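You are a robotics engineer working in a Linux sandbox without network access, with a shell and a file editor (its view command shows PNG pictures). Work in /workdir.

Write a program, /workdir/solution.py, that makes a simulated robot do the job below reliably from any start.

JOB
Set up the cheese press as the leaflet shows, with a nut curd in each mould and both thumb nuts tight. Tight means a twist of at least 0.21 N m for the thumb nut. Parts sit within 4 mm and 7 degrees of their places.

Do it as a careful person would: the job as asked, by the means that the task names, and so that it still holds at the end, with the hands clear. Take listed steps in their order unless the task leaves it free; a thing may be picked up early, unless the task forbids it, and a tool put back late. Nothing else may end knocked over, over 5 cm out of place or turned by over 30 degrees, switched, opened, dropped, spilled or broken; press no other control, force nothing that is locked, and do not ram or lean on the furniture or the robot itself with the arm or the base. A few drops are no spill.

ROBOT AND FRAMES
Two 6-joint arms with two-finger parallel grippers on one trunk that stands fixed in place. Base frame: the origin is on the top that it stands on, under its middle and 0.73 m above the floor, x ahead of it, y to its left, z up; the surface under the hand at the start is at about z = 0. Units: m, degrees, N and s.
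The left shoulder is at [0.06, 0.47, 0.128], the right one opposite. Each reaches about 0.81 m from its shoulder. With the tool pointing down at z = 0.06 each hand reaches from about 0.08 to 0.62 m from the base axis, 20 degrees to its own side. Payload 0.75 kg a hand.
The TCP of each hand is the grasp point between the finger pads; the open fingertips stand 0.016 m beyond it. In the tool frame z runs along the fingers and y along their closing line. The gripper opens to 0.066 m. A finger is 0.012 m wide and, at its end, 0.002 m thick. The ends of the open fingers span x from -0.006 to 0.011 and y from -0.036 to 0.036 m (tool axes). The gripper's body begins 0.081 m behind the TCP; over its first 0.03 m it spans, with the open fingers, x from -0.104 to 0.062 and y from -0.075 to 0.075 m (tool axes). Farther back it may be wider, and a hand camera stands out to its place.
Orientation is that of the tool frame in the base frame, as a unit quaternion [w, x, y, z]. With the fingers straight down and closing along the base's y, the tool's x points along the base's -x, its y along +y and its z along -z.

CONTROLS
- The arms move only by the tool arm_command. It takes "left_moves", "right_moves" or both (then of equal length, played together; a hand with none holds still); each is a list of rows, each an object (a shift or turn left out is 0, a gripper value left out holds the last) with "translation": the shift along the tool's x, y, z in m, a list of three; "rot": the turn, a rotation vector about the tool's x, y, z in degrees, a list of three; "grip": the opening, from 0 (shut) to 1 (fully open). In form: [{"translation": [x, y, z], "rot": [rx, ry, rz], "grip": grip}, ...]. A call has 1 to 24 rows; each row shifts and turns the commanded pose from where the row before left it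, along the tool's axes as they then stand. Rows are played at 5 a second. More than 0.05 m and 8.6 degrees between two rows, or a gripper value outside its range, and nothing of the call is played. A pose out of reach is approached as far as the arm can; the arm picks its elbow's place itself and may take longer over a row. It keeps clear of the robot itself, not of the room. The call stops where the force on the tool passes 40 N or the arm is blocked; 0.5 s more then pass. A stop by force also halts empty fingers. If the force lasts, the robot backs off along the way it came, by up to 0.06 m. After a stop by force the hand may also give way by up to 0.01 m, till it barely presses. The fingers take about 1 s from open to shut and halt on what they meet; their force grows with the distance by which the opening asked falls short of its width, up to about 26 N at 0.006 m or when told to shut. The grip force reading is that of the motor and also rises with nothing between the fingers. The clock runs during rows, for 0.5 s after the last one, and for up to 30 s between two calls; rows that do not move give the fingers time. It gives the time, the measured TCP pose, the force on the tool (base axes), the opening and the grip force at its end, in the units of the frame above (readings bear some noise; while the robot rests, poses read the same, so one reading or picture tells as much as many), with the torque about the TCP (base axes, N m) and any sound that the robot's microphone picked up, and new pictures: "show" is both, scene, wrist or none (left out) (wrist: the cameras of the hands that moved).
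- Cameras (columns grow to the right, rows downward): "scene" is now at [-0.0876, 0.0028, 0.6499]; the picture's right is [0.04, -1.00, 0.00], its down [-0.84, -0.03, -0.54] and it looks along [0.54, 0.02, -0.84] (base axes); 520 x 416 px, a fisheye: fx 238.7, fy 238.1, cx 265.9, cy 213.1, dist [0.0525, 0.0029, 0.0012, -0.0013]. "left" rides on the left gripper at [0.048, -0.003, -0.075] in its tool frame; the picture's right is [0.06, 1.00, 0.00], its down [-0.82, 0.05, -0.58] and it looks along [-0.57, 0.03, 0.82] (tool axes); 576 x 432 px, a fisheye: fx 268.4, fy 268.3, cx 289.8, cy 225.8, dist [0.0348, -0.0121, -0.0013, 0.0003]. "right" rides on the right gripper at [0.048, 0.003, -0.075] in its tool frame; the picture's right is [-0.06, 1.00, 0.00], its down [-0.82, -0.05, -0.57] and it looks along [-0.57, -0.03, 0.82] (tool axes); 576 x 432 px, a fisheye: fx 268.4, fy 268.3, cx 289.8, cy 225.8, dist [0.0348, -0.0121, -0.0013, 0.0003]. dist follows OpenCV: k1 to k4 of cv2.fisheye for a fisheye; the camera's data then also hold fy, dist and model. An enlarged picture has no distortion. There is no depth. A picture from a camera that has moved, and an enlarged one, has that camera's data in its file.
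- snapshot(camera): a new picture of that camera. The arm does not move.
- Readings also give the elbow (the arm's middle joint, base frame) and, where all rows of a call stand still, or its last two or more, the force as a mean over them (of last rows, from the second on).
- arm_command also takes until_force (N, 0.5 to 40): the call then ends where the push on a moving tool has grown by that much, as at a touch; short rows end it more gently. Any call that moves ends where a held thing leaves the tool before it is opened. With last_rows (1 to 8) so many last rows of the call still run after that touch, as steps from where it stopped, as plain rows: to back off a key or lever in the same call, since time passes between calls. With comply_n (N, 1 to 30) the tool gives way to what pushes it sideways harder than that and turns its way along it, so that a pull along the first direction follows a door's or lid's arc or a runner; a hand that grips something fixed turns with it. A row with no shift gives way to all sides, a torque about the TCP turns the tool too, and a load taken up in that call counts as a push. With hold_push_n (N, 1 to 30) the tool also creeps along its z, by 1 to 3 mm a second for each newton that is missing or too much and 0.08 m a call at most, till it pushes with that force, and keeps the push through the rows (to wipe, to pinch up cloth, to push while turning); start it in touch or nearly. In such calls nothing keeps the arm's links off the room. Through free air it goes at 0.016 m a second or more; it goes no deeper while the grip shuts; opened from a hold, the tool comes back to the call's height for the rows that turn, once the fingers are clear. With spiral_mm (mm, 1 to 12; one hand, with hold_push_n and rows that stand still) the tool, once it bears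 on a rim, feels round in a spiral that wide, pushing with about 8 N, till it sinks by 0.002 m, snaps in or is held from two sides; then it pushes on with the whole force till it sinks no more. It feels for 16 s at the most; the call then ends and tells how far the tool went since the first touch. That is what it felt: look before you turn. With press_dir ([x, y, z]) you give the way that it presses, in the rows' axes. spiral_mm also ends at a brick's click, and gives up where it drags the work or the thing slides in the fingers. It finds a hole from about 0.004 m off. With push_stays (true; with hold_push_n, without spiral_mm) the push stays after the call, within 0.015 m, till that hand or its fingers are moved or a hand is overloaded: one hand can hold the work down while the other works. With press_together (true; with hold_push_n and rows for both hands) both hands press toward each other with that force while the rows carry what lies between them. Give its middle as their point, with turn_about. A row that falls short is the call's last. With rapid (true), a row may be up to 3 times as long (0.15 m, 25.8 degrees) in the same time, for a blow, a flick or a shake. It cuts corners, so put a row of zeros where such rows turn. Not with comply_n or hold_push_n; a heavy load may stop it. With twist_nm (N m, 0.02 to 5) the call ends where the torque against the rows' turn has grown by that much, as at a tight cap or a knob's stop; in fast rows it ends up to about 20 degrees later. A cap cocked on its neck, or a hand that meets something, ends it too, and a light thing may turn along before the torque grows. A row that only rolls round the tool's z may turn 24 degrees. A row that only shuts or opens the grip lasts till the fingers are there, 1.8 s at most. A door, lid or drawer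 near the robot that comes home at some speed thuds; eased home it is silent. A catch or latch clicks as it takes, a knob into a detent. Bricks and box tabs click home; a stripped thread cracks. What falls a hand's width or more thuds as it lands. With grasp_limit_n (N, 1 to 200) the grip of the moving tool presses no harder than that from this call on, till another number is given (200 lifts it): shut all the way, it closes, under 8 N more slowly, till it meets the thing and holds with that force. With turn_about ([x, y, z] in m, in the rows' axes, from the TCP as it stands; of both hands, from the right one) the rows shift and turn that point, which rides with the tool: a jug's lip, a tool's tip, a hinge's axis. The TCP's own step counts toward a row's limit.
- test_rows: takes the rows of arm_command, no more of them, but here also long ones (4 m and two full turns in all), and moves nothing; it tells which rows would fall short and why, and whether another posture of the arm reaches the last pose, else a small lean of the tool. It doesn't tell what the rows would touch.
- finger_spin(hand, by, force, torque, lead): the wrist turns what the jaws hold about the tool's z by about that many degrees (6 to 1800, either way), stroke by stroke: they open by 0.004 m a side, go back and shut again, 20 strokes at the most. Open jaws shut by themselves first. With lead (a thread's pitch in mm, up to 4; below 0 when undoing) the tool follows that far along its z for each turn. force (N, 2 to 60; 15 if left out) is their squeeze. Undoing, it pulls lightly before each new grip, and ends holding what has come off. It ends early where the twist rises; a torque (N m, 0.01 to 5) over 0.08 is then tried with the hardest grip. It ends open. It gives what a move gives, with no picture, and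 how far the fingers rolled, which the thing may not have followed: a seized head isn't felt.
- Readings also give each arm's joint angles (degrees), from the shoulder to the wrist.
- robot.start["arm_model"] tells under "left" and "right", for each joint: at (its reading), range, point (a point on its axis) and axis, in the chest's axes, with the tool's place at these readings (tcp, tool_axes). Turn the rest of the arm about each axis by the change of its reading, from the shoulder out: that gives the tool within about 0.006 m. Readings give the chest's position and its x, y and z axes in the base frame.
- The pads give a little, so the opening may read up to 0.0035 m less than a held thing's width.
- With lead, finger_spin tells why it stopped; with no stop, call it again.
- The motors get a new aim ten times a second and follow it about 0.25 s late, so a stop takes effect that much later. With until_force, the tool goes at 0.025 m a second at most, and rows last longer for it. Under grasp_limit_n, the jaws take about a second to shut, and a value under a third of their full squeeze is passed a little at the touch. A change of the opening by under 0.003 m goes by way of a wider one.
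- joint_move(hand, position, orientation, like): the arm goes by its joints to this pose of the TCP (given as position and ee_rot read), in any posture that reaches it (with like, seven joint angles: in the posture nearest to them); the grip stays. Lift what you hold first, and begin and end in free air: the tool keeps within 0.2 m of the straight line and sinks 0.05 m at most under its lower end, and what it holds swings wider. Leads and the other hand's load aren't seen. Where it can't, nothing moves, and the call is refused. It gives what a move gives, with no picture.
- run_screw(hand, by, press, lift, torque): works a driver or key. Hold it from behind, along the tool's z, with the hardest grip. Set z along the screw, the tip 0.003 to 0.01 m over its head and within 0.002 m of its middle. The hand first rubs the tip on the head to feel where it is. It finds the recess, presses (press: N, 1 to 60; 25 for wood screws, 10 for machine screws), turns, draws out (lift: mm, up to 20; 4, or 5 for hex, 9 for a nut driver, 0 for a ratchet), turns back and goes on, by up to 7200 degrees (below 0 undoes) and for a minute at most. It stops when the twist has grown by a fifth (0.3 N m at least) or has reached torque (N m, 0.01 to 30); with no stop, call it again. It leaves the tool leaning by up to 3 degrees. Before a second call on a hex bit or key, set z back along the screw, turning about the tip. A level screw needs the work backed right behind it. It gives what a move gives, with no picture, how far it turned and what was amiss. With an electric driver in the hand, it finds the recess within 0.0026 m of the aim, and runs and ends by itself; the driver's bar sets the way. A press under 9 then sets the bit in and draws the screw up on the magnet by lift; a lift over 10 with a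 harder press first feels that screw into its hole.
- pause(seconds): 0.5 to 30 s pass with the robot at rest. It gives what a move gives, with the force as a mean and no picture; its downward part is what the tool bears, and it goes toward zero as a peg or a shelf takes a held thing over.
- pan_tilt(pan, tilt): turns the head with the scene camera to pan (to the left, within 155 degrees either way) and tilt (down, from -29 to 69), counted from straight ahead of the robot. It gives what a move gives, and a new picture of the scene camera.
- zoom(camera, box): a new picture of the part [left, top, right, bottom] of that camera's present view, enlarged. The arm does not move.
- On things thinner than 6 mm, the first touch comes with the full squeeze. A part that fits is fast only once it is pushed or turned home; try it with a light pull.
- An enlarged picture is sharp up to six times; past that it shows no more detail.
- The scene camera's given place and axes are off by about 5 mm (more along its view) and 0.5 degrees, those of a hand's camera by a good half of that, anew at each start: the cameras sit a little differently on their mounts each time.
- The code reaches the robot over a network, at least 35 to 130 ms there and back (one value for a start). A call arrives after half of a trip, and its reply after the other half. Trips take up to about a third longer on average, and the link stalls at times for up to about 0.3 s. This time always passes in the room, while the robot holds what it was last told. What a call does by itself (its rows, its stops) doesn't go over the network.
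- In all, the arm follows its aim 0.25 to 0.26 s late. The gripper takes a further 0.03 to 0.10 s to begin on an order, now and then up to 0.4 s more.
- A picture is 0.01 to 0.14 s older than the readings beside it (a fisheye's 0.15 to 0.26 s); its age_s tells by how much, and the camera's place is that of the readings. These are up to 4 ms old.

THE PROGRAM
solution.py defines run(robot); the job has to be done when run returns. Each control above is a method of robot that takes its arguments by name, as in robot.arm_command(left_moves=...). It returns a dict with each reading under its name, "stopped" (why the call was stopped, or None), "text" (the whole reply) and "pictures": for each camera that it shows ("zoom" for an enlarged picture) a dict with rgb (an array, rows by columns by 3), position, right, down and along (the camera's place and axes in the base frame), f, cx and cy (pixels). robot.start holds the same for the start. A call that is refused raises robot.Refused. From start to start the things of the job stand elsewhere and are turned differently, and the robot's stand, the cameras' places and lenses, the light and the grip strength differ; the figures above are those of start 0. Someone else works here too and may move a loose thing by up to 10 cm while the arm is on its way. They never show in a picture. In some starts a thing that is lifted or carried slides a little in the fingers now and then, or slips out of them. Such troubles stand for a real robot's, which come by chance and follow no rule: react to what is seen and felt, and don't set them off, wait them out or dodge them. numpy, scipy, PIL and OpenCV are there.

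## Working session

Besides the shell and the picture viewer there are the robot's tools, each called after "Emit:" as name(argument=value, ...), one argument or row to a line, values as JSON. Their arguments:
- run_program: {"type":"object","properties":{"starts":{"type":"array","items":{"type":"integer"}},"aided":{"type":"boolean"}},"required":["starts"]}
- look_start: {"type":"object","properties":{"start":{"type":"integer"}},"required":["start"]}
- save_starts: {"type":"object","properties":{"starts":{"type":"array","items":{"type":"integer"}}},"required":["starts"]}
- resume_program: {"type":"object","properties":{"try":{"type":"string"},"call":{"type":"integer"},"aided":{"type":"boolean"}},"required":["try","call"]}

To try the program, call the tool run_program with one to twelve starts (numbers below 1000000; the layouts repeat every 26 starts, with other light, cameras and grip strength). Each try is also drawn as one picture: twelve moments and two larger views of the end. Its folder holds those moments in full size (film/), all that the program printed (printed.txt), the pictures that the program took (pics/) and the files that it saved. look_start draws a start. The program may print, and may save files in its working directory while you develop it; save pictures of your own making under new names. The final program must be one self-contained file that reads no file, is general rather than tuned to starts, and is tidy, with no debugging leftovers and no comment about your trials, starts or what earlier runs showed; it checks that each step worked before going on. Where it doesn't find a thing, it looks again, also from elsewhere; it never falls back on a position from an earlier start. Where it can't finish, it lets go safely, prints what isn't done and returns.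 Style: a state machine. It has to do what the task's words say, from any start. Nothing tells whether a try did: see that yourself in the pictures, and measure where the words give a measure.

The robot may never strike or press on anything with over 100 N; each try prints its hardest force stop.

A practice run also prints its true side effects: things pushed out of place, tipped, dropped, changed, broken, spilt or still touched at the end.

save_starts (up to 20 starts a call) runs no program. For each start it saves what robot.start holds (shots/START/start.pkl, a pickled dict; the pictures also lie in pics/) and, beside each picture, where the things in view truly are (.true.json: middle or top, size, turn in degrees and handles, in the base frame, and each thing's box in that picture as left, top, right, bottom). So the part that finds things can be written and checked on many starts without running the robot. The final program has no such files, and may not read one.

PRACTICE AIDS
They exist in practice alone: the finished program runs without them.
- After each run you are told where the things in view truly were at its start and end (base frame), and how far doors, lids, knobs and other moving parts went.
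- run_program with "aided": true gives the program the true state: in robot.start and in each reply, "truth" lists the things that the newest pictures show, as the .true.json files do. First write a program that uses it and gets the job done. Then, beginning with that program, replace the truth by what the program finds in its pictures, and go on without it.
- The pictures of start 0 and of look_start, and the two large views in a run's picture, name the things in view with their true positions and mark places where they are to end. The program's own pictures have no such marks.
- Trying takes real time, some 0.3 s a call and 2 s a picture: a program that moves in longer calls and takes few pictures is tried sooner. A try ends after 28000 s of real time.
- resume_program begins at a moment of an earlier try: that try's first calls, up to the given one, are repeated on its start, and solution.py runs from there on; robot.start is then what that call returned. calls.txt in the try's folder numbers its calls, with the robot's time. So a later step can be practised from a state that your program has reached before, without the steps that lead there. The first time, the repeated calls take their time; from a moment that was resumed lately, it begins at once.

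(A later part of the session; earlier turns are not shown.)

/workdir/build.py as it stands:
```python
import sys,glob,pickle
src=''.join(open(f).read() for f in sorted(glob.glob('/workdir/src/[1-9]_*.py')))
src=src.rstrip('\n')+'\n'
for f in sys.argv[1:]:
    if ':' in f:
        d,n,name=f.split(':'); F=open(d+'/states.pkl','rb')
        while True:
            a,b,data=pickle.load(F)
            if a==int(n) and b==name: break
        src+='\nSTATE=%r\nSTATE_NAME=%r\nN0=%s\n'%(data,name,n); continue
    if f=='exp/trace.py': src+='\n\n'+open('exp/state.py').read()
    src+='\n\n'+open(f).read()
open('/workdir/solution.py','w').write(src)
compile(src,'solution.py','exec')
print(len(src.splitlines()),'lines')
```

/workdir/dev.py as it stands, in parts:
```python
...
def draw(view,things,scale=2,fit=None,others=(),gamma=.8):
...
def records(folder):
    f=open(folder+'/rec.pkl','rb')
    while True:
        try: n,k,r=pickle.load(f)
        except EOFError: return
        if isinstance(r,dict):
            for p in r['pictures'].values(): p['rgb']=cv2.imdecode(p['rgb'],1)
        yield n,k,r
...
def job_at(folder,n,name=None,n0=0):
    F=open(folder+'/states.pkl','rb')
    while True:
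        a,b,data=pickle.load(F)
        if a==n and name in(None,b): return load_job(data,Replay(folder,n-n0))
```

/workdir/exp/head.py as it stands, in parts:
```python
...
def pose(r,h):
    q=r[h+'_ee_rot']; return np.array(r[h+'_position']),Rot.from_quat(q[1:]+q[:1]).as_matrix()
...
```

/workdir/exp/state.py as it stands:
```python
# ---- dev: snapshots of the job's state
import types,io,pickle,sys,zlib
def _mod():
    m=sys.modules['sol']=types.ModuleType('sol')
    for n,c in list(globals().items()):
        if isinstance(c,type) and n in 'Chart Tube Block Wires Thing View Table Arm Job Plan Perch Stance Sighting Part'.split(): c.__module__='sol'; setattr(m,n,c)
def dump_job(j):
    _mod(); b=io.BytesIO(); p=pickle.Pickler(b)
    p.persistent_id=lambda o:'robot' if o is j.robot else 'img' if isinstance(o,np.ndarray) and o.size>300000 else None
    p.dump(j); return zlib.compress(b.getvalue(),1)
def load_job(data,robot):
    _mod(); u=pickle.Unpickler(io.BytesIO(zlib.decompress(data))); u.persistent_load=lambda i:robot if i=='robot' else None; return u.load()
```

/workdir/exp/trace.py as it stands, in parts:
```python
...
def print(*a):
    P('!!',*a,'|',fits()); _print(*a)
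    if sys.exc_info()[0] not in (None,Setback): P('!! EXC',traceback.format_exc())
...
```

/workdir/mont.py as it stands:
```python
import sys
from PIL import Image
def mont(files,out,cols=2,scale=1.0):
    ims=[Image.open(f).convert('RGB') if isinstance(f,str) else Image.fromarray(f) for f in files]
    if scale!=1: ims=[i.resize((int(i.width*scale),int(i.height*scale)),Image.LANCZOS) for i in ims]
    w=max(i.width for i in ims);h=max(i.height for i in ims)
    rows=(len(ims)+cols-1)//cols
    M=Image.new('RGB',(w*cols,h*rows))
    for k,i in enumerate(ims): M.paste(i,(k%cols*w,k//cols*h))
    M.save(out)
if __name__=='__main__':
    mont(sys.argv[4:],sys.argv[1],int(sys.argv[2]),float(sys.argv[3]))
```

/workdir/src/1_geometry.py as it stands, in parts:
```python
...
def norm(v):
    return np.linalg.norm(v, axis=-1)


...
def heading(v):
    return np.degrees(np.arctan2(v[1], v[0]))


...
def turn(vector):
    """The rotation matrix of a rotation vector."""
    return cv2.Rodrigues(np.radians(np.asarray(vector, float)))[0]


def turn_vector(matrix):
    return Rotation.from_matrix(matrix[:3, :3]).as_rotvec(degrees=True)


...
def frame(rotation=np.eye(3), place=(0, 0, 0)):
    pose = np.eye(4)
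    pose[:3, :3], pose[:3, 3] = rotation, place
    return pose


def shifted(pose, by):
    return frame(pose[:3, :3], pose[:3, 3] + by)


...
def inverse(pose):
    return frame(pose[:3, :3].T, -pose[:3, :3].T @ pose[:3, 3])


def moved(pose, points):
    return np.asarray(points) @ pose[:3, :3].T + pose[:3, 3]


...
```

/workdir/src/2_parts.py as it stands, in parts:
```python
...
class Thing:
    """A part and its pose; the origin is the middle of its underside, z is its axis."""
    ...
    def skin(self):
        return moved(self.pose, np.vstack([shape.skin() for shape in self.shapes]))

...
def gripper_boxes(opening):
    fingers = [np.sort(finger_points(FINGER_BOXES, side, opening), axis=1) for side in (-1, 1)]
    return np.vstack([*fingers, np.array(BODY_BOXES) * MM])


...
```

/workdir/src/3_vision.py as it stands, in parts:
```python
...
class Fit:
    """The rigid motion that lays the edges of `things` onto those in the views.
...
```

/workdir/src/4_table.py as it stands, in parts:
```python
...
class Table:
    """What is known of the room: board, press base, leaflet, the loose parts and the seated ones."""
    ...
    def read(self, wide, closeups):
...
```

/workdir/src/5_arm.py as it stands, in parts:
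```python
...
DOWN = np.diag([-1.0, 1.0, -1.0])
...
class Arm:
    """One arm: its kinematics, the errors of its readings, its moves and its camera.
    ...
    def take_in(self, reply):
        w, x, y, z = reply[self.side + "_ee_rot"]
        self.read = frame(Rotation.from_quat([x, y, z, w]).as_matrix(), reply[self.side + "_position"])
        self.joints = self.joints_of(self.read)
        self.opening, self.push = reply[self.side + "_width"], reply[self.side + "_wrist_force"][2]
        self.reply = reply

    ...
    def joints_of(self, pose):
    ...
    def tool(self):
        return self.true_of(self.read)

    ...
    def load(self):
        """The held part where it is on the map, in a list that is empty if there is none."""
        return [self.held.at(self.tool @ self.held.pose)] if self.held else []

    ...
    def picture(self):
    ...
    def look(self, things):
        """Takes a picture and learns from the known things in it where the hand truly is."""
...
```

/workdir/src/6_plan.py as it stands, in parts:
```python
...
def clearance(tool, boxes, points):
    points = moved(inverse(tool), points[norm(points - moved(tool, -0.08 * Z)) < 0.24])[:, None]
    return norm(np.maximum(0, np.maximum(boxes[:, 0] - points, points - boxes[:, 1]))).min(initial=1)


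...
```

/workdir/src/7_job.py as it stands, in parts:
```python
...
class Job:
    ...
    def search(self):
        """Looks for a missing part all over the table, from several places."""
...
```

```bash
cd /workdir && cat > exp/body.py <<'E'
exec(open('dev.py').read())
for d in 'runs/025_start52 runs/030_start78 runs/035_start138 runs/038_start23'.split():
    R=[(n,k,r) for n,k,r in records(d)]
    class Rb: start=R[0][2]
    arms={s:Arm(Rb,s) for s in('left','right')}; T=Table(Rb,arms.values())
    for i,(n,k,r) in enumerate(R):
        if isinstance(r,dict) and "robot's body" in r['text']:
            s='left' if 'left_moves' in k else 'right'; a=arms[s]; a.take_in(r)
            B=gripper_boxes(a.opening)
            print(d,i,s,a.read[:3,3]*1000,'x',a.read[:3,0],a.joints)
            for f in [Thing('trunk',frame())]+T.fixtures:
                c=np.array([clearance(a.read,B[j:j+1],f.skin()) for j in range(len(B))])*1000
                if c.min()<100: print('   ',f.kind,c.round())
E
python3 exp/body.py; python3 - <<'E'
import pickle
for s in (14,40,66):
    r=pickle.load(open(f'/workdir/shots/{s}/start.pkl','rb')); print(r['left_position'],r['right_position'],r['right_elbow'])
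for s in range(25):
    r=pickle.load(open(f'/workdir/shots/{s}/start.pkl','rb')); print(s,r['left_position'],r['left_elbow'],r['right_position'],r['right_elbow'])
E
```

```text
runs/025_start52 365 right [ 208.5 -437.6   59.3] x [-0.67 -0.74 -0.01] [ 12.28 -31.82 153.02   0.06  57.99 -35.9 ]
    pedestal [64. 66. 70. 80. 80. 42. 43. 48. 50. 35. 36. 16. 89. 38.]
runs/030_start78 433 right [ 207.9 -437.4   58.8] x [-0.66 -0.75 -0.01] [ 12.59 -31.71 153.09  -0.13  58.02 -36.27]
    pedestal [64. 65. 70. 79. 80. 41. 42. 48. 49. 34. 35. 16. 89. 37.]
runs/035_start138 771 right [155.3  69.9 103.6] x [-0.65  0.2  -0.74] [ 94.97  51.19  44.75 -45.7   97.38 109.56]
    trunk [119. 109.  94.  79.  40. 142. 136. 128. 120.  95.   6.  38.  40.  21.]
    flange [116. 111. 105. 100.  87. 137. 134. 132. 131. 121. 114.  77. 163. 127.]
runs/038_start23 83 right [ 227.7 -466.2   48. ] x [-0.72 -0.69 -0.02] [  3.49 -27.74 153.15  -2.31  51.7  -38.96]
    pedestal [ 90.  90.  92.  98. 100.  45.  45.  45.  51.  39.  40.  31.  98.  48.]
runs/038_start23 103 right [ 227.1 -467.3   51.1] x [-0.27 -0.96  0.02] [  3.15 -26.81 151.77  -2.27  54.1  -70.01]
    pedestal [ 99. 100. 104. 112. 120.  35.  35.  39.  44.  35.  23.  69.  84.  60.]
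[0.2644, 0.3963, 0.3083] [0.3959, -0.4703, 0.2048] [0.099, -0.4698, 0.431]
[0.2382, 0.3446, 0.3601] [0.3958, -0.4704, 0.2051] [0.0989, -0.4697, 0.4309]
[0.3385, 0.4499, 0.3393] [0.3958, -0.4703, 0.2048] [0.0988, -0.47, 0.4308]
0 [0.3328, 0.1224, 0.2683] [0.155, 0.349, 0.3919] [0.3235, -0.1441, 0.2288] [0.1372, -0.375, 0.4079]
1 [0.3299, 0.1301, 0.229] [0.1461, 0.3618, 0.4009] [0.3423, -0.0893, 0.2279] [0.168, -0.324, 0.374]
2 [0.3298, 0.258, 0.2817] [0.0988, 0.4391, 0.43] [0.3475, -0.0682, 0.2264] [0.1801, -0.3031, 0.355]
3 [0.3423, 0.2409, 0.262] [0.112, 0.427, 0.4261] [0.3458, -0.0772, 0.227] [0.175, -0.3123, 0.363]
4 [0.3494, 0.2311, 0.2284] [0.1201, 0.4209, 0.424] [0.3439, -0.0855, 0.2262] [0.171, -0.3198, 0.371]
5 [0.3261, 0.263, 0.2949] [0.0961, 0.442, 0.4298] [0.3451, -0.079, 0.2267] [0.174, -0.3141, 0.3659]
6 [0.3355, 0.3861, 0.2657] [0.0519, 0.4731, 0.434] [0.3959, -0.47, 0.2045] [0.0991, -0.4701, 0.4311]
7 [0.3377, 0.1063, 0.2279] [0.1589, 0.34, 0.3872] [0.3956, -0.4694, 0.2233] [0.0982, -0.47, 0.431]
8 [0.2841, 0.2119, 0.2876] [0.0933, 0.432, 0.4299] [0.3444, -0.082, 0.2263] [0.1718, -0.3171, 0.368]
9 [0.333, 0.2536, 0.263] [0.1011, 0.437, 0.429] [0.3492, -0.0587, 0.2267] [0.1861, -0.292, 0.343]
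10 [0.363, 0.2088, 0.2284] [0.1378, 0.4029, 0.4162] [0.3358, -0.1133, 0.2535] [0.1581, -0.343, 0.388]
11 [0.4171, 0.4064, 0.2556] [0.1259, 0.4582, 0.426] [0.2895, -0.0138, 0.2264] [0.163, -0.265, 0.3309]
12 [0.3681, 0.1996, 0.227] [0.145, 0.3948, 0.4119] [0.3439, -0.0854, 0.2269] [0.17, -0.321, 0.371]
13 [0.4022, 0.2926, 0.2293] [0.138, 0.43, 0.421] [0.35, -0.0553, 0.2273] [0.1869, -0.2879, 0.338]
14 [0.2644, 0.3963, 0.3083] [-0.0062, 0.4941, 0.4259] [0.3959, -0.4703, 0.2048] [0.099, -0.4698, 0.431]
15 [0.318, 0.1567, 0.2278] [0.1289, 0.3859, 0.414] [0.317, -0.1585, 0.2278] [0.1279, -0.388, 0.415]
16 [0.3457, 0.0794, 0.226] [0.174, 0.314, 0.365] [0.2946, -0.1965, 0.2784] [0.1041, -0.4191, 0.4259]
17 [0.3219, 0.1478, 0.2276] [0.135, 0.3781, 0.41] [0.3673, -0.2005, 0.2284] [0.144, -0.3971, 0.4132]
18 [0.2844, 0.2119, 0.3046] [0.0949, 0.43, 0.4289] [0.2882, -0.0276, 0.2499] [0.1619, -0.2722, 0.338]
19 [0.3489, 0.2315, 0.2293] [0.1189, 0.4211, 0.424] [0.3292, -0.131, 0.2286] [0.1449, -0.363, 0.402]
20 [0.3539, 0.2826, 0.2629] [0.1041, 0.4421, 0.4291] [0.2884, -0.0277, 0.2269] [0.1572, -0.282, 0.349]
21 [0.3262, 0.139, 0.2272] [0.1399, 0.3702, 0.4059] [0.3207, -0.1508, 0.2277] [0.1331, -0.3809, 0.4118]
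22 [0.4091, 0.4171, 0.2787] [0.119, 0.4609, 0.4279] [0.3525, -0.0365, 0.2258] [0.2018, -0.2589, 0.2979]
23 [0.3323, 0.1232, 0.2274] [0.149, 0.3563, 0.3981] [0.3174, -0.157, 0.2281] [0.1281, -0.3869, 0.414]
24 [0.3655, 0.3938, 0.2699] [0.0791, 0.4649, 0.433] [0.3959, -0.4705, 0.2041] [0.099, -0.47, 0.4311]
```

```bash
cd /workdir && cat > exp/tr.py <<'E'
import pickle
def run(robot):
    a=Arm(robot,'right'); out=[]
    def test(pose):
        rows=[]; cur=a.read
        for p in (shifted(pose,Z*.1),pose):
            ch=inverse(cur)@p; rows.append({'translation':ch[:3,3].tolist(),'rot':turn_vector(ch).tolist()}); cur=p
        r=robot.test_rows(right_moves=rows)
        if len(out)<1: print({k:v for k,v in r.items() if k!='pictures'})
        out.append((pose,r['text']))
    for az,r,yaw,lean in itertools.product((0,45),np.arange(.13,.225,.015),range(-135,136,45),(0,15,30)):
        Rz=turn(Z*az); p=a.shoulder*[1,1,0]+Rz@X*r+Z*.025
        test(frame(Rz@turn(Y*lean)@turn(Z*yaw)@DOWN,p))
    for az,r,yaw in itertools.product((-45,0,25),(.1,.12,.14,.16),range(-135,136,45)):
        p=turn(Z*az)@X*r+Z*.02
        test(frame(turn(Z*(heading(p-a.shoulder)+yaw))@DOWN,p))
    pickle.dump(out,open('tr.pkl','wb'))
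E
python3 build.py exp/tr.py
```

```text
1925 lines
```

Emit:
run_program(
  starts=[23],
  aided=true,
)

```text
start 23: the program ran to its end; ended at 17 s after 378 calls; force stops 0; side effects: none; picture: runs/041_start23/film.png
truly, at the start (base frame, m): press base middle [0.305, -0.11, 0.083], turned -90.0 degrees; drain disc middle [0.177, 0.019, 0.011], turned -75.0 degrees; drain disc middle [0.226, -0.467, 0.015], turned -119.0 degrees; cheese mould middle [0.315, 0.226, 0.035], turned -168.0 degrees; cheese mould middle [0.197, -0.147, 0.035], turned 88.0 degrees; nut curd middle [0.179, 0.163, 0.021], turned -117.0 degrees; nut curd middle [0.241, -0.341, 0.024], turned 19.0 degrees; wooden follower middle [0.538, 0.201, 0.018], turned 86.0 degrees; wooden follower middle [0.386, -0.43, 0.028], turned -64.0 degrees; press spring middle [0.481, 0.114, 0.022], turned -37.0 degrees; press spring middle [0.481, -0.187, 0.022], turned -154.0 degrees; cross bar middle [0.424, -0.062, 0.016], turned 91.0 degrees; thumb nut middle [0.272, 0.12, 0.018], turned -81.0 degrees; thumb nut middle [0.484, -0.434, 0.018], turned -46.0 degrees; green prep board middle [0.35, -0.11, 0.005], turned -90.0 degrees; leaflet middle [0.631, -0.098, 0.133], turned -90.0 degrees
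truly, at the end (base frame, m): press base middle [0.305, -0.11, 0.083], turned -90.0 degrees; drain disc middle [0.177, 0.019, 0.011], turned -75.0 degrees; drain disc middle [0.226, -0.467, 0.015], turned -119.0 degrees; cheese mould middle [0.315, 0.226, 0.035], turned -168.0 degrees; cheese mould middle [0.197, -0.147, 0.035], turned 88.0 degrees; nut curd middle [0.179, 0.163, 0.021], turned -117.0 degrees; nut curd middle [0.241, -0.341, 0.024], turned 19.0 degrees; wooden follower middle [0.538, 0.201, 0.018], turned 86.0 degrees; wooden follower middle [0.386, -0.43, 0.028], turned -64.0 degrees; press spring middle [0.481, 0.114, 0.022], turned -37.0 degrees; press spring middle [0.481, -0.187, 0.022], turned -154.0 degrees; cross bar middle [0.424, -0.062, 0.016], turned 91.0 degrees; thumb nut middle [0.272, 0.12, 0.018], turned -81.0 degrees; thumb nut middle [0.484, -0.434, 0.018], turned -46.0 degrees; green prep board middle [0.35, -0.11, 0.005], turned -90.0 degrees; leaflet middle [0.631, -0.098, 0.133], turned -90.0 degrees
osture reaches the last pose from here)", 'right hand would fall short': "row 2 (row 2: the arm would meet the robot's body; short by 0.074 m and 0.0 degrees; no clear posture reaches the last pose from here)", 'truth': [{'name': 'press base', 'centre': [0.305, -0.11, 0.083], 'size': [0.25, 0.09, 0.146], 'yaw': -90.0, 'tilt': 0, 'foot_top_z': [0.01, 0.156]}, {'name': 'drain disc', 'centre': [0.177, 0.019, 0.011], 'size': [0.048, 0.048, 0.01], 'yaw': -75.0, 'tilt': 17, 'foot_top_z': [-0.002, 0.025]}, {'name': 'drain disc', 'centre': [0.226, -0.467, 0.015], 'size': [0.048, 0.048, 0.01], 'yaw': -119.0, 'tilt': 0, 'foot_top_z': [0.01, 0.02]}, {'name': 'cheese mould', 'centre': [0.315, 0.226, 0.035], 'size': [0.058, 0.058, 0.05], 'yaw':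 -168.0, 'tilt': 0, 'foot_top_z': [0.01, 0.06]}, {'name': 'cheese mould', 'centre': [0.197, -0.147, 0.035], 'size': [0.058, 0.058, 0.05], 'yaw': 88.0, 'tilt': 0, 'foot_top_z': [0.01, 0.06]}, {'name': 'nut curd', 'centre': [0.179, 0.163, 0.021], 'size': [0.046, 0.046, 0.028], 'yaw': -117.0, 'tilt': 21, 'foot_top_z': [-0.004, 0.045]}, {'name': 'nut curd', 'centre': [0.241, -0.341, 0.024], 'size': [0.046, 0.046, 0.028], 'yaw': 19.0, 'tilt': 0, 'foot_top_z': [0.01, 0.038]}, {'name': 'wooden follower', 'centre': [0.538, 0.201, 0.018], 'size': [0.048, 0.048, 0.036], 'yaw': 86.0, 'tilt': 0, 'foot_top_z': [0.0, 0.036]}, {'name': 'wooden follower', 'centre': [0.386, -0.43, 0.028], 'size': [0.048, 0.048, 0.036], 'yaw': -64.0, 'tilt': 0, 'foot_top_z': [0.01, 0.046]}, {'name': 'press spring', 'centre': [0.481, 0.114, 0.022], 'size': [0.018, 0.018, 0.024], 'yaw': -37.0, 'tilt': 0, 'foot_top_z': [0.01, 0.034]}, {'name': 'press spring', 'centre': [0.481, -0.187, 0.022], 'size': [0.018, 0.018, 0.024], 'yaw': -154.0, 'tilt': 0, 'foot_top_z': [0.01, 0.034]}, {'name': 'cross bar', 'centre': [0.424, -0.062, 0.016], 'size': [0.24, 0.03, 0.012], 'yaw': 91.0, 'tilt': 0, 'foot_top_z': [0.01, 0.022]}, {'name': 'thumb nut', 'centre': [0.272, 0.12, 0.018], 'size': [0.032, 0.032, 0.016], 'yaw': -81.0, 'tilt': 0, 'foot_top_z': [0.01, 0.026]}, {'name': 'thumb nut', 'centre': [0.484, -0.434, 0.018], 'size': [0.032, 0.032, 0.016], 'yaw': -46.0, 'tilt': 0, 'foot_top_z': [0.01, 0.026]}, {'name': 'green prep board', 'centre': [0.35, -0.11, 0.005], 'size': [0.72, 0.32, 0.01], 'yaw': -90.0, 'tilt': 0, 'foot_top_z': [0.0, 0.01]}, {'name': 'leaflet', 'centre': [0.631, -0.098, 0.133], 'size': [0.42, 0.193, 0.265], 'yaw': -90.0, 'tilt': 0, 'foot_top_z': [0.0, 0.265]}]}
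```

```bash
cd /workdir && cat > exp/body2.py <<'E'
exec(open('dev.py').read())
import re
O=pickle.load(open('runs/041_start23/tr.pkl','rb'))
class Rb: start=pickle.load(open('shots/23/start.pkl','rb'))
a=Arm(Rb,'right'); T=Table(Rb,[a])
def tag(t):
    m=re.search(r'row \d: ([^;]*); short by ([\d.]+)',t)
    if not m: return '   . '
    return ('B' if 'body' in m[1] else m[1][4:5])+'%4.0f'%(float(m[2])*1000)
print(Counter(re.search(r'row \d: ([^;]*);',t)[1] for p,t in O if re.search(r'row \d: ([^;]*);',t)))
ob=np.vstack([f.skin() for f in [Thing('trunk',frame())]+T.fixtures]); B=gripper_boxes(.066)
K=list(itertools.product((0,45),np.arange(.13,.225,.015),range(-135,136,45),(0,15,30)))
D=dict(zip(K,O))
for az in (0,45):
  for lean in (0,15,30):
    print('az',az,'lean',lean)
    for r in np.arange(.13,.225,.015):
        print('%.3f q3 %.0f'%(r,a.joints_of(D[az,r,0,lean][0])[2]),' |'.join(tag(D[az,r,y,lean][1])+' c%3.0f'%(1000*clearance(D[az,r,y,lean][0],B,ob)) for y in range(-135,136,45)))
O=O[len(K):]
for i in range(12): print(' |'.join(tag(t)+' c%3.0f'%(1000*clearance(p,B,ob)) for p,t in O[7*i:7*i+7]))
E
python3 exp/body2.py
```

```text
Counter({"the arm would meet the robot's body": 88, 'joint 6 at its end (1 is at the shoulder)': 26})
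az 0 lean 0
0.130 q3 160 B  74 c  0 |B  79 c  0 |B  79 c  5 |B  21 c  0 |B  77 c  5 |B  79 c  0 |B  78 c  0
0.145 q3 158 B  54 c 10 |B  66 c  2 |B  65 c 18 |   .  c  5 |B  57 c 18 |B  70 c  2 |B  60 c 10
0.160 q3 155 B  27 c 21 |B  37 c 15 |B  33 c 28 |   .  c 20 |B  25 c 28 |B  38 c 15 |B  35 c 21
0.175 q3 153    .  c 35 |   .  c 28 |   .  c 40 |   .  c 35 |   .  c 40 |   .  c 28 |   .  c 35
0.190 q3 150    .  c 46 |   .  c 42 |   .  c 52 |   .  c 50 |   .  c 52 |   .  c 42 |   .  c 46
0.205 q3 147    .  c 59 |   .  c 55 |   .  c 60 |   .  c 65 |   .  c 60 |   .  c 55 |   .  c 59
0.220 q3 145    .  c 72 |   .  c 69 |   .  c 71 |   .  c 80 |   .  c 71 |   .  c 69 |   .  c 72
az 0 lean 15
0.130 q3 152 B  68 c 12 |B  69 c  7 |B  74 c 12 |   .  c 12 |B  69 c 12 |B  69 c  7 |B  72 c 12
0.145 q3 149 B  38 c 22 |B  58 c  6 |B  57 c 20 |   .  c 26 |B  43 c 20 |B  68 c  6 |B  49 c 22
0.160 q3 147    .  c 35 |   .  c 20 |   .  c 31 |   .  c 41 |   .  c 31 |   .  c 20 |   .  c 35
0.175 q3 144    .  c 47 |   .  c 33 |   .  c 42 |   .  c 56 |   .  c 42 |   .  c 33 |   .  c 47
0.190 q3 141    .  c 58 |   .  c 47 |   .  c 55 |   .  c 71 |   .  c 55 |   .  c 47 |   .  c 58
0.205 q3 138    .  c 71 |   .  c 62 |   .  c 69 |   .  c 86 |   .  c 69 |   .  c 62 |   .  c 71
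0.220 q3 135    .  c 84 |   .  c 76 |   .  c 83 |   .  c101 |   .  c 83 |   .  c 76 |   .  c 84
az 0 lean 30
0.130 q3 145 B  63 c 14 |B  59 c 14 |B  66 c 15 |   .  c 21 |B  64 c 15 |B  59 c 14 |B  67 c 14
0.145 q3 142    .  c 26 |B  53 c 15 |B  59 c 23 |   .  c 36 |   .  c 23 |B  58 c 15 |   .  c 26
0.160 q3 139    .  c 38 |   .  c 24 |   .  c 32 |   .  c 51 |   .  c 32 |   .  c 24 |   .  c 38
0.175 q3 135    .  c 50 |   .  c 37 |   .  c 44 |   .  c 66 |   .  c 44 |   .  c 37 |   .  c 50
0.190 q3 132    .  c 63 |   .  c 51 |   .  c 58 |   .  c 80 |   .  c 58 |   .  c 51 |   .  c 63
0.205 q3 129    .  c 76 |   .  c 66 |   .  c 72 |   .  c 94 |   .  c 72 |   .  c 66 |   .  c 76
0.220 q3 126    .  c 90 |   .  c 81 |   .  c 86 |   .  c108 |   .  c 86 |   .  c 81 |   .  c 90
az 45 lean 0
0.130 q3 160 B  75 c  0 |B  76 c  0 |B  76 c  5 |B  16 c  0 |B  75 c  5 |B  74 c  0 |B  75 c  0
0.145 q3 158 B  51 c 10 |B  76 c  2 |B  75 c 18 |   .  c  5 |B  59 c 18 |B  74 c  2 |B  61 c 10
0.160 q3 155 B  23 c 21 |B  51 c 15 |B  37 c 28 |   .  c 20 |B  20 c 28 |B  46 c 15 |B  35 c 21
0.175 q3 153    .  c 35 |   .  c 28 |   .  c 40 |   .  c 35 |   .  c 40 |   .  c 28 |   .  c 35
0.190 q3 150    .  c 46 |   .  c 42 |   .  c 52 |   .  c 50 |   .  c 52 |   .  c 42 |   .  c 46
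0.205 q3 147    .  c 59 |   .  c 55 |   .  c 60 |   .  c 65 |   .  c 60 |   .  c 55 |   .  c 59
0.220 q3 145    .  c 72 |   .  c 69 |   .  c 71 |   .  c 80 |   .  c 71 |   .  c 69 |   .  c 72
az 45 lean 15
0.130 q3 152 B  68 c 12 |B  66 c  7 |B  69 c 12 |   .  c 12 |B  68 c 12 |B  65 c  7 |t  93 c 12
0.145 q3 149 B  30 c 22 |B  66 c  6 |B  68 c 20 |   .  c 26 |B  48 c 20 |B  65 c  6 |t  88 c 22
0.160 q3 147    .  c 35 |B  13 c 20 |   .  c 31 |   .  c 41 |   .  c 31 |B  17 c 20 |t  83 c 35
0.175 q3 144    .  c 47 |   .  c 33 |   .  c 42 |   .  c 56 |   .  c 42 |   .  c 33 |t  79 c 47
0.190 q3 141    .  c 58 |   .  c 47 |   .  c 55 |   .  c 71 |   .  c 55 |   .  c 47 |t  74 c 58
0.205 q3 138    .  c 71 |   .  c 62 |   .  c 69 |   .  c 86 |   .  c 69 |   .  c 62 |t  70 c 71
0.220 q3 135    .  c 84 |   .  c 76 |   .  c 83 |   .  c101 |   .  c 83 |   .  c 76 |t  66 c 84
az 45 lean 30
0.130 q3 145 B  62 c 14 |B  58 c 14 |B  63 c 15 |   .  c 21 |B  62 c 15 |B  56 c 14 |t  97 c 14
0.145 q3 142    .  c 26 |B  56 c 15 |B  59 c 23 |   .  c 36 |B  54 c 23 |B  55 c 15 |t  92 c 26
0.160 q3 139    .  c 38 |   .  c 24 |   .  c 32 |   .  c 51 |   .  c 32 |   .  c 24 |t  87 c 38
0.175 q3 135    .  c 50 |   .  c 37 |   .  c 44 |   .  c 66 |   .  c 44 |   .  c 37 |t  82 c 50
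0.190 q3 132    .  c 63 |   .  c 51 |   .  c 58 |   .  c 80 |   .  c 58 |   .  c 51 |t  76 c 63
0.205 q3 129    .  c 76 |   .  c 66 |   .  c 72 |   .  c 94 |   .  c 72 |   .  c 66 |t  72 c 76
0.220 q3 126    .  c 90 |   .  c 81 |   .  c 86 |   .  c108 |   .  c 86 |   .  c 81 |t  68 c 90
   .  c  0 |   .  c  0 |B  12 c  0 |   .  c  0 |B  78 c  0 |   .  c  1 |t  81 c  0
   .  c  5 |   .  c 17 |   .  c  5 |   .  c 13 |B  16 c  0 |   .  c 11 |t  76 c  5
   .  c 24 |   .  c 32 |   .  c 24 |   .  c 30 |   .  c  0 |   .  c 20 |t  71 c 24
   .  c 44 |   .  c 49 |   .  c 42 |   .  c 42 |   .  c 13 |   .  c 32 |t  66 c 42
   .  c  0 |   .  c  0 |   .  c  1 |B   7 c  0 |   .  c  0 |B  58 c  0 |t  84 c  0
   .  c 13 |   .  c  4 |   .  c 15 |   .  c  4 |   .  c 13 |   .  c  0 |t  80 c  6
   .  c 29 |   .  c 24 |   .  c 29 |   .  c 23 |   .  c 29 |   .  c  0 |t  76 c 14
   .  c 39 |   .  c 42 |   .  c 47 |   .  c 41 |   .  c 40 |   .  c 11 |t  72 c 27
B   9 c  0 |   .  c  0 |   .  c  0 |B   5 c  0 |B   7 c  0 |   .  c  0 |t  94 c  0
   .  c  3 |   .  c  7 |   .  c  3 |   .  c  8 |   .  c  3 |   .  c  0 |t  92 c  0
   .  c 23 |   .  c 27 |   .  c 23 |   .  c 28 |   .  c 23 |   .  c  8 |t  90 c  0
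   .  c 42 |   .  c 48 |   .  c 43 |   .  c 40 |   .  c 42 |   .  c 28 |t  89 c 12
```

```bash
cd /workdir && cat > exp/lk.py <<'E'
exec(open('dev.py').read())
j=job_at(sys.argv[1],int(sys.argv[2]),sys.argv[3]); a=j.arm; T=j.table
view=a.picture(); a.picture=lambda:view
_i=Fit.__init__
def ini(s,views,things,spread,pivot,*r,**k):
    _i(s,views,things,spread,pivot,*r,**k); print(len(things),'%.2f'%s.support,s.count,(moved(s.motion,pivot)-pivot)*1000,turn_vector(s.motion),'sd',np.sqrt(np.diag(spread@spread.T))*[1e3,1e3,1e3,1,1,1]); global SP; SP=spread
Fit.__init__=ini
print(a.joints)
p0=view.pose.copy(); im0=draw(view,T.things); place=a.tool[:3,3].copy(); load=a.load
a.look(T.things); im1=draw(view,T.things); sp=SP
for m,n in((1,200),(1,600),(2,60),(2,200),(2,600),(3,600)):
    view.pose=p0; t=time.time(); f=Fit([view],T.things,m*sp,place,load,starts=n,spacing=7); print(m,n,time.time()-t)
mont([im0,im1],'v/a.png',2,.6)
E
python3 exp/lk.py runs/038_start20 659 align
```

```text
[-60.44  43.96  30.9    5.97  94.2   -2.59]
14 0.17 370 [ 1.56  1.19 -1.17] [ 0.19 -0.12 -0.52] sd [1.31 1.31 1.28 0.39 0.4  0.4 ]
14 0.17 373 [ 3.8  -0.17  0.18] [-0.24  0.22 -0.16] sd [1.31 1.31 1.28 0.39 0.4  0.4 ]
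1 200 0.15597295761108398
14 0.18 373 [2.37 0.47 3.69] [-0.3   0.08  0.32] sd [1.31 1.31 1.28 0.39 0.4  0.4 ]
1 600 0.4509248733520508
14 0.24 387 [5.35 7.63 3.23] [-0.64 -2.23  0.76] sd [2.61 2.62 2.55 0.79 0.79 0.79]
2 60 0.09717583656311035
14 0.25 385 [7.42 0.8  2.18] [-0.01 -2.03  1.27] sd [2.61 2.62 2.55 0.79 0.79 0.79]
2 200 0.1845412254333496
14 0.72 368 [ 2.82 -6.32 12.55] [-1.68 -1.26  0.02] sd [2.61 2.62 2.55 0.79 0.79 0.79]
2 600 0.42658138275146484
14 0.73 369 [ 2.59 -6.44 12.65] [-1.63 -1.34 -0.03] sd [3.92 3.94 3.83 1.18 1.19 1.19]
3 600 0.4824397563934326
```

View /workdir/v/a.png

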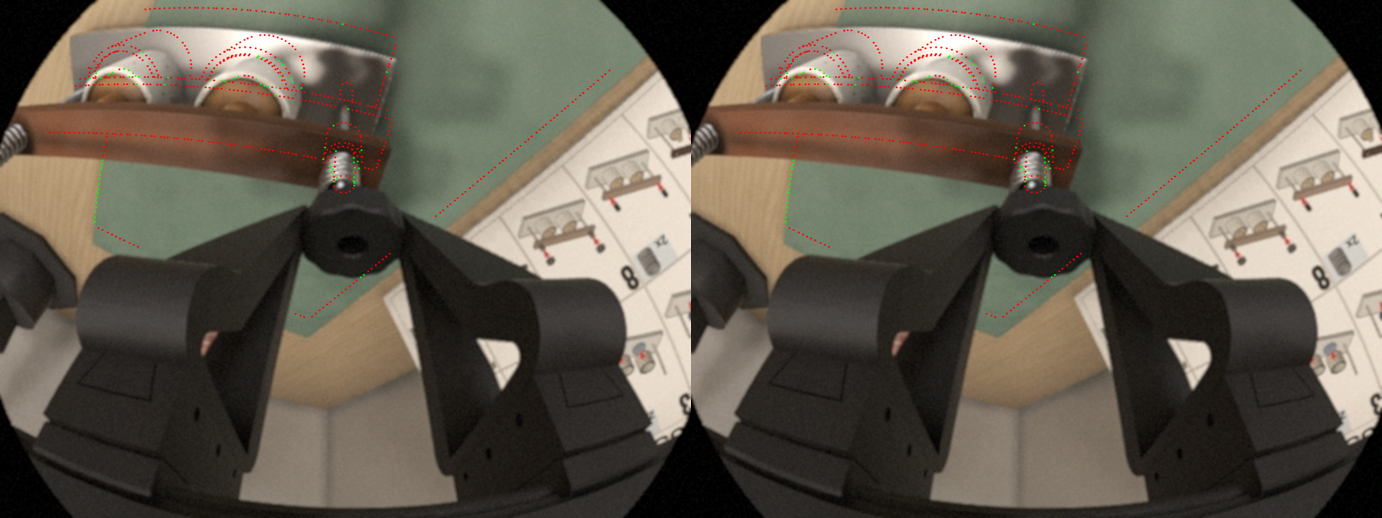

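```bash
cd /workdir && cat > exp/inn.py <<'E'
import re,glob,sys,numpy as np
out=[]
for d in sorted(sum((glob.glob('runs/%s_start*'%r) for r in sys.argv[1:]),[])):
    plan=''
    for l in open(d+'/log.txt'):
        if l.startswith('=='): plan=l[3:48]
        for m in re.finditer(r'all:(0\.\d+)/(\d+)\[(.*?)\]',l):
            v=[float(x) for x in m[3].split(',') if x]
            out.append((np.linalg.norm(v),float(m[1]),int(m[2]),v,d[5:],l[:12],plan))
n=np.array([o[0] for o in out]); print(len(n),np.percentile(n,[50,90,99,99.9]))
for o in sorted(out,key=lambda o:-o[0])[:22]: print('%.1f'%o[0],*o[1:])
print('low',sum(o[1]<.45 for o in out))
for o in sorted(out,key=lambda o:o[1])[:15]: print('%.1f'%o[0],*o[1:])
E
python3 exp/inn.py 030 032 038; python3 - <<'E'
exec(open('/workdir/dev.py').read())
for i,(n,k,r) in enumerate(records('/workdir/runs/038_start20')):
    if 656<=i<=663 or 700<i<725 and n=='snapshot': print(i,n,r['left_position'],r['left_joint angles'],r['left_wrist_force'])
E
grep -n '^==' runs/038_start20/log.txt | cut -c1-110
```

```text
3044 [0.50990195 1.4        3.78843409 6.59720501]
7.4 0.73 179 [-7.2, 1.5, 0.9] 032_start107    part 84 o disc None left cost 7.8 at [169.5 186.5   5.6
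7.3 0.82 318 [-7.2, -1.1, -0.9] 032_start111    part 57 o disc None left cost 5.9 at [405.1  56.7  10. 
7.3 0.81 272 [2.4, -6.9, -0.5] 030_start88    part 57 o disc ('disc', -1) right cost 4.0 at [ 180.9 -
6.6 0.75 432 [-5.6, 3.1, -1.6] 032_start109    part 57 o disc ('disc', 1) left cost 0.1 at [187.9 252.
6.6 0.83 319 [-6.4, -1.5, -0.4] 030_start85    part 56 o disc None left cost 6.0 at [398.3  52.2  10. 
6.5 0.68 377 [0.2, 5.3, -3.8] 038_start20    part 56 o disc ('disc', 1) left cost 3.2 at [116.2 137.
6.2 0.82 293 [-6.1, -0.8, -0.8] 032_start112    meas 28 r disc ('disc', -1) right cost 0.2 at [ 315.6 -
6.1 0.78 400 [-6.0, -0.9, -0.7] 032_start104    part 56 o disc None left cost 5.3 at [218.7 176.8  10. 
6.0 0.85 260 [-6.0, -0.2, -0.7] 030_start84    part 90 o disc ('disc', -1) right cost 0.9 at [ 179.1 -
6.0 0.87 203 [-5.8, 1.2, -0.7] 032_start110    part 57 o disc ('disc', -1) right cost 0.9 at [ 184.7 -
5.9 0.73 378 [-5.5, 1.5, 1.5] 032_start105    part 92 o disc None left cost 5.4 at [377.8 207.7  10.1
5.7 0.84 284 [2.8, -4.9, -0.6] 032_start114    part 104  disc ('disc', -1) right cost 4.0 at [ 185.6 -
5.5 0.83 374 [-5.2, -1.4, -1.0] 038_start23    part 17 o disc ('disc', -1) right cost 0.8 at [179.4  1
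5.3 0.82 358 [-3.9, 1.1, -3.4] 032_start114    meas 75 r disc ('disc', 1) left cost 0.3 at [466.4 320.
5.2 0.8 248 [5.0, -0.5, 1.5] 038_start14    part 17 o disc ('disc', 1) left cost 4.8 at [ 209.2 -11
5.2 0.86 361 [4.8, 1.9, -0.9] 032_start108    meas 28 r disc ('disc', 1) left cost 0.0 at [203.8 266.
4.8 0.77 454 [3.5, -3.3, 0.6] 032_start109    part 16 o disc ('disc', -1) right cost 0.1 at [ 192.1 -
4.8 0.77 351 [4.2, -1.5, 1.9] 032_start112    meas 65 r disc ('disc', 1) left cost 0.3 at [375.8 325.
4.8 0.81 471 [-4.4, -1.6, -1.1] 030_start80    part 55 o disc ('disc', -1) right cost 0.2 at [ 291.9 -
4.6 0.77 233 [-1.9, -0.7, 4.1] 032_start107    meas 98 r disc None left cost 7.8 at [169.5 186.5   5.6
4.6 0.79 488 [3.4, -2.8, 1.2] 038_start20    part 16 o disc ('disc', -1) right cost 0.1 at [ 326.8 -
4.5 0.79 412 [-4.5, -0.6, -0.0] 030_start78    part 86 o disc None left cost 5.3 at [214.9 177.3  10. 
low 0
1.1 0.5 90 [-0.4, -1.0, -0.2] 030_start85 !! Setback i curd ('curd', 1) left cost 13.8 at [586.9 131
0.6 0.5 307 [0.6, 0.0, 0.1] 038_start14    meas 368  curd ('curd', -1) right cost 4.6 at [ 184.9 -
1.0 0.5 300 [0.4, 0.6, -0.7] 038_start14    end 386 r curd ('curd', -1) right cost 4.6 at [ 184.9 -
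3.7 0.52 311 [2.3, 1.8, -2.2] 038_start14    meas 488  follower ('follower', -1) right cost 4.3 at [
1.4 0.53 352 [-0.5, -1.2, 0.5] 038_start14 !! Setback i mould None right cost 4.6 at [ 487.8 -238.3  
0.3 0.54 301 [-0.2, -0.2, 0.2] 038_start14    meas 379  curd ('curd', -1) right cost 4.6 at [ 184.9 -
1.8 0.54 297 [-0.6, 0.4, -1.7] 038_start14    meas 490  follower ('follower', -1) right cost 4.3 at [
3.4 0.55 333 [-2.9, 0.2, -1.8] 038_start14    meas 366  curd ('curd', -1) right cost 4.6 at [ 184.9 -
0.6 0.55 293 [-0.4, 0.5, 0.1] 038_start14    meas 501  follower ('follower', -1) right cost 4.3 at [
0.9 0.55 302 [-0.0, 0.6, -0.7] 038_start14    end 510 r follower ('follower', -1) right cost 4.3 at [
3.3 0.57 285 [1.7, -2.6, 1.2] 032_start107 !! Setback i disc ('disc', -1) right cost 0.0 at [ 396.5 -
0.3 0.57 420 [0.2, -0.2, -0.1] 038_start14    meas 305  curd ('curd', 1) left cost -0.7 at [399.2 278
1.4 0.57 313 [-0.8, 0.5, -1.1] 038_start14    meas 370  curd ('curd', -1) right cost 4.6 at [ 184.9 -
0.6 0.58 109 [-0.1, 0.4, 0.4] 030_start88 !! Setback i spring ('spring', -1) right cost -0.5 at [ 33
0.6 0.58 199 [0.3, -0.2, 0.5] 032_start104 !! Setback i follower ('follower', -1) right cost 0.4 at [
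656 arm_command [0.3065, 0.4176, 0.0461] [2.2, -9.1, 0.0, 139.0, 16.5, 49.2, -85.0] [0.0, -0.2, -5.6]
4:== disc ('disc', -1) right cost 0.1 at [ 326.8 -232.4   10. ] tilt 0 pitch 0 x 3 spot None
34:== disc ('disc', 1) left cost 3.2 at [116.2 137.5   0. ] tilt 0 pitch 15 x 5 spot None
68:== mould ('mould', 1) right cost -0.4 at [ 442.1 -157.4    9.8] tilt 0 pitch 0 x 3 spot None
101:== mould ('mould', -1) left cost 3.6 at [310.2 244.5   9.4] tilt 0 pitch 15 x 12 spot None
132:== curd ('curd', -1) right cost -0.9 at [ 309.4 -322.     9.9] tilt 0 pitch 0 x 3 spot None
163:== curd ('curd', 1) left cost 3.5 at [202.3 377.9  10. ] tilt 0 pitch 15 x -2 spot None
190:== follower ('follower', -1) right cost -0.9 at [ 216.7 -259.6    9.7] tilt 0 pitch 0 x 3 spot None
223:== follower ('follower', 1) left cost 3.4 at [490.3 295.9  10.1] tilt 0 pitch 15 x 9 spot None
255:== bar None left cost 6.2 at [426.5  32.8  10.1] tilt 0 pitch 0 x 3 spot [120.  78.   0.]
282:== bar ('bar', 0) right cost -0.1 at [119.8  77.3   0.1] tilt 0 pitch 0 x 3 spot None
354:== spring ('spring', -1) right cost -1.0 at [ 170.7 -203.5   -0.1] tilt 0 pitch 0 x 3 spot None
392:== spring ('spring', 1) left cost 3.4 at [428.8 308.1  10. ] tilt 0 pitch 15 x 7 spot None
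423:== nut ('nut', -1) right cost -0.8 at [ 428.8 -276.4   10.1] tilt 0 pitch 0 x 3 spot None
461:== nut ('nut', 1) left cost 4.3 at [310.6 411.3   0.2] tilt 0 pitch 15 x 5 spot None
498:== nut ('nut', 1) right cost 3.4 at [209.2  78.7  10. ] tilt 0 pitch 15 x 5 spot None
535:== perch ('nut', -1) right stroke 280 lean 1 [  71.1    5.3   99.     1.7   78.1 -141.3]
552:== perch ('nut', 1) right stroke 279 lean 1 [  55.1   38.8   46.8    2.    97.5 -140.5]
573:== perch ('nut', -1) right stroke 280 lean 1 [  71.4    5.4   99.8    1.7   77.1 -141.3]Traceback (most recent call last):
  File "<stdin>", line 3, in <module>
KeyError: 'left_position'
```

```bash
cd /workdir && python3 - <<'E'
exec(open('/workdir/dev.py').read())
R=list(records('/workdir/runs/038_start20'))
class Rb: start=R[0][2]
a=Arm(Rb,'left')
for i,(n,k,r) in enumerate(R):
    if n=='arm_command' and 'left_moves' in k and R[i+1][0]=='snapshot':
        a.take_in(r)
        if a.joints[2]<42: print(i,a.read[:3,3]*1000,a.joints,r['left_joint angles'],r['left_wrist_force'],r['left_torque'])
E
sed -n 392,415p runs/038_start20/log.txt | grep meas | cut -c1-250
```

```text
354 [432.5  49.3  71.2] [ -50.03   50.15   40.66    4.33   91.15 -139.12] [50.0, 50.1, 0.0, 40.8, -4.3, 91.0, 139.0] [1.6, -1.2, 3.0] [0.15, 0.09, 0.01]
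363 [431.9  46.1  52.8] [ -50.38   52.07   40.56    4.61   90.05 -138.95] [50.3, 52.1, 0.0, 40.5, -4.5, 90.0, 138.8] [0.2, 0.5, -4.8] [-0.17, -0.1, 0.02]
564 [360.6 -23.3 197.7] [-61.49  42.63  31.39   8.25  93.82 -13.39] [61.5, 42.9, 0.0, 30.8, -8.2, 94.2, 13.2] [-6.1, 12.4, -4.5] [-0.13, -0.11, 0.01]
569 [361.  -26.1 169.9] [-61.51  42.21  37.48   7.98  89.02 -13.82] [61.5, 42.3, 0.0, 37.4, -8.0, 89.1, 13.8] [2.7, -4.7, 1.0] [0.15, -0.04, 0.02]
659 [363.5 -22.8 185.9] [-60.44  43.96  30.9    5.97  94.2   -2.59] [60.4, 43.8, 0.0, 31.1, -5.9, 94.2, 2.5] [-4.3, 11.4, -4.5] [-0.11, -0.07, -0.05]
   meas 565 rel [ 1.2  2.4 64.1] tilt [-0.1 -0.1] miss 2.6 held [ 7.6  0.9 27.7] all:0.75/297[-0.3,-1.5,-0.1] spring:0.60/42[0.3,0.3,-0.2] press:0.70/331[-0.1,-0.1,0.1]
   meas 570 rel [ 0.3 -0.8 36.5] tilt [ 0.1 -0.6] miss 0.9 held [ 7.5  1.1 27.8] all:0.74/306[-0.7,0.,-0.6] spring:0.66/44[0.1,0.1,-0.,] press:0.70/351[-0.2,0.1,0.1]
```

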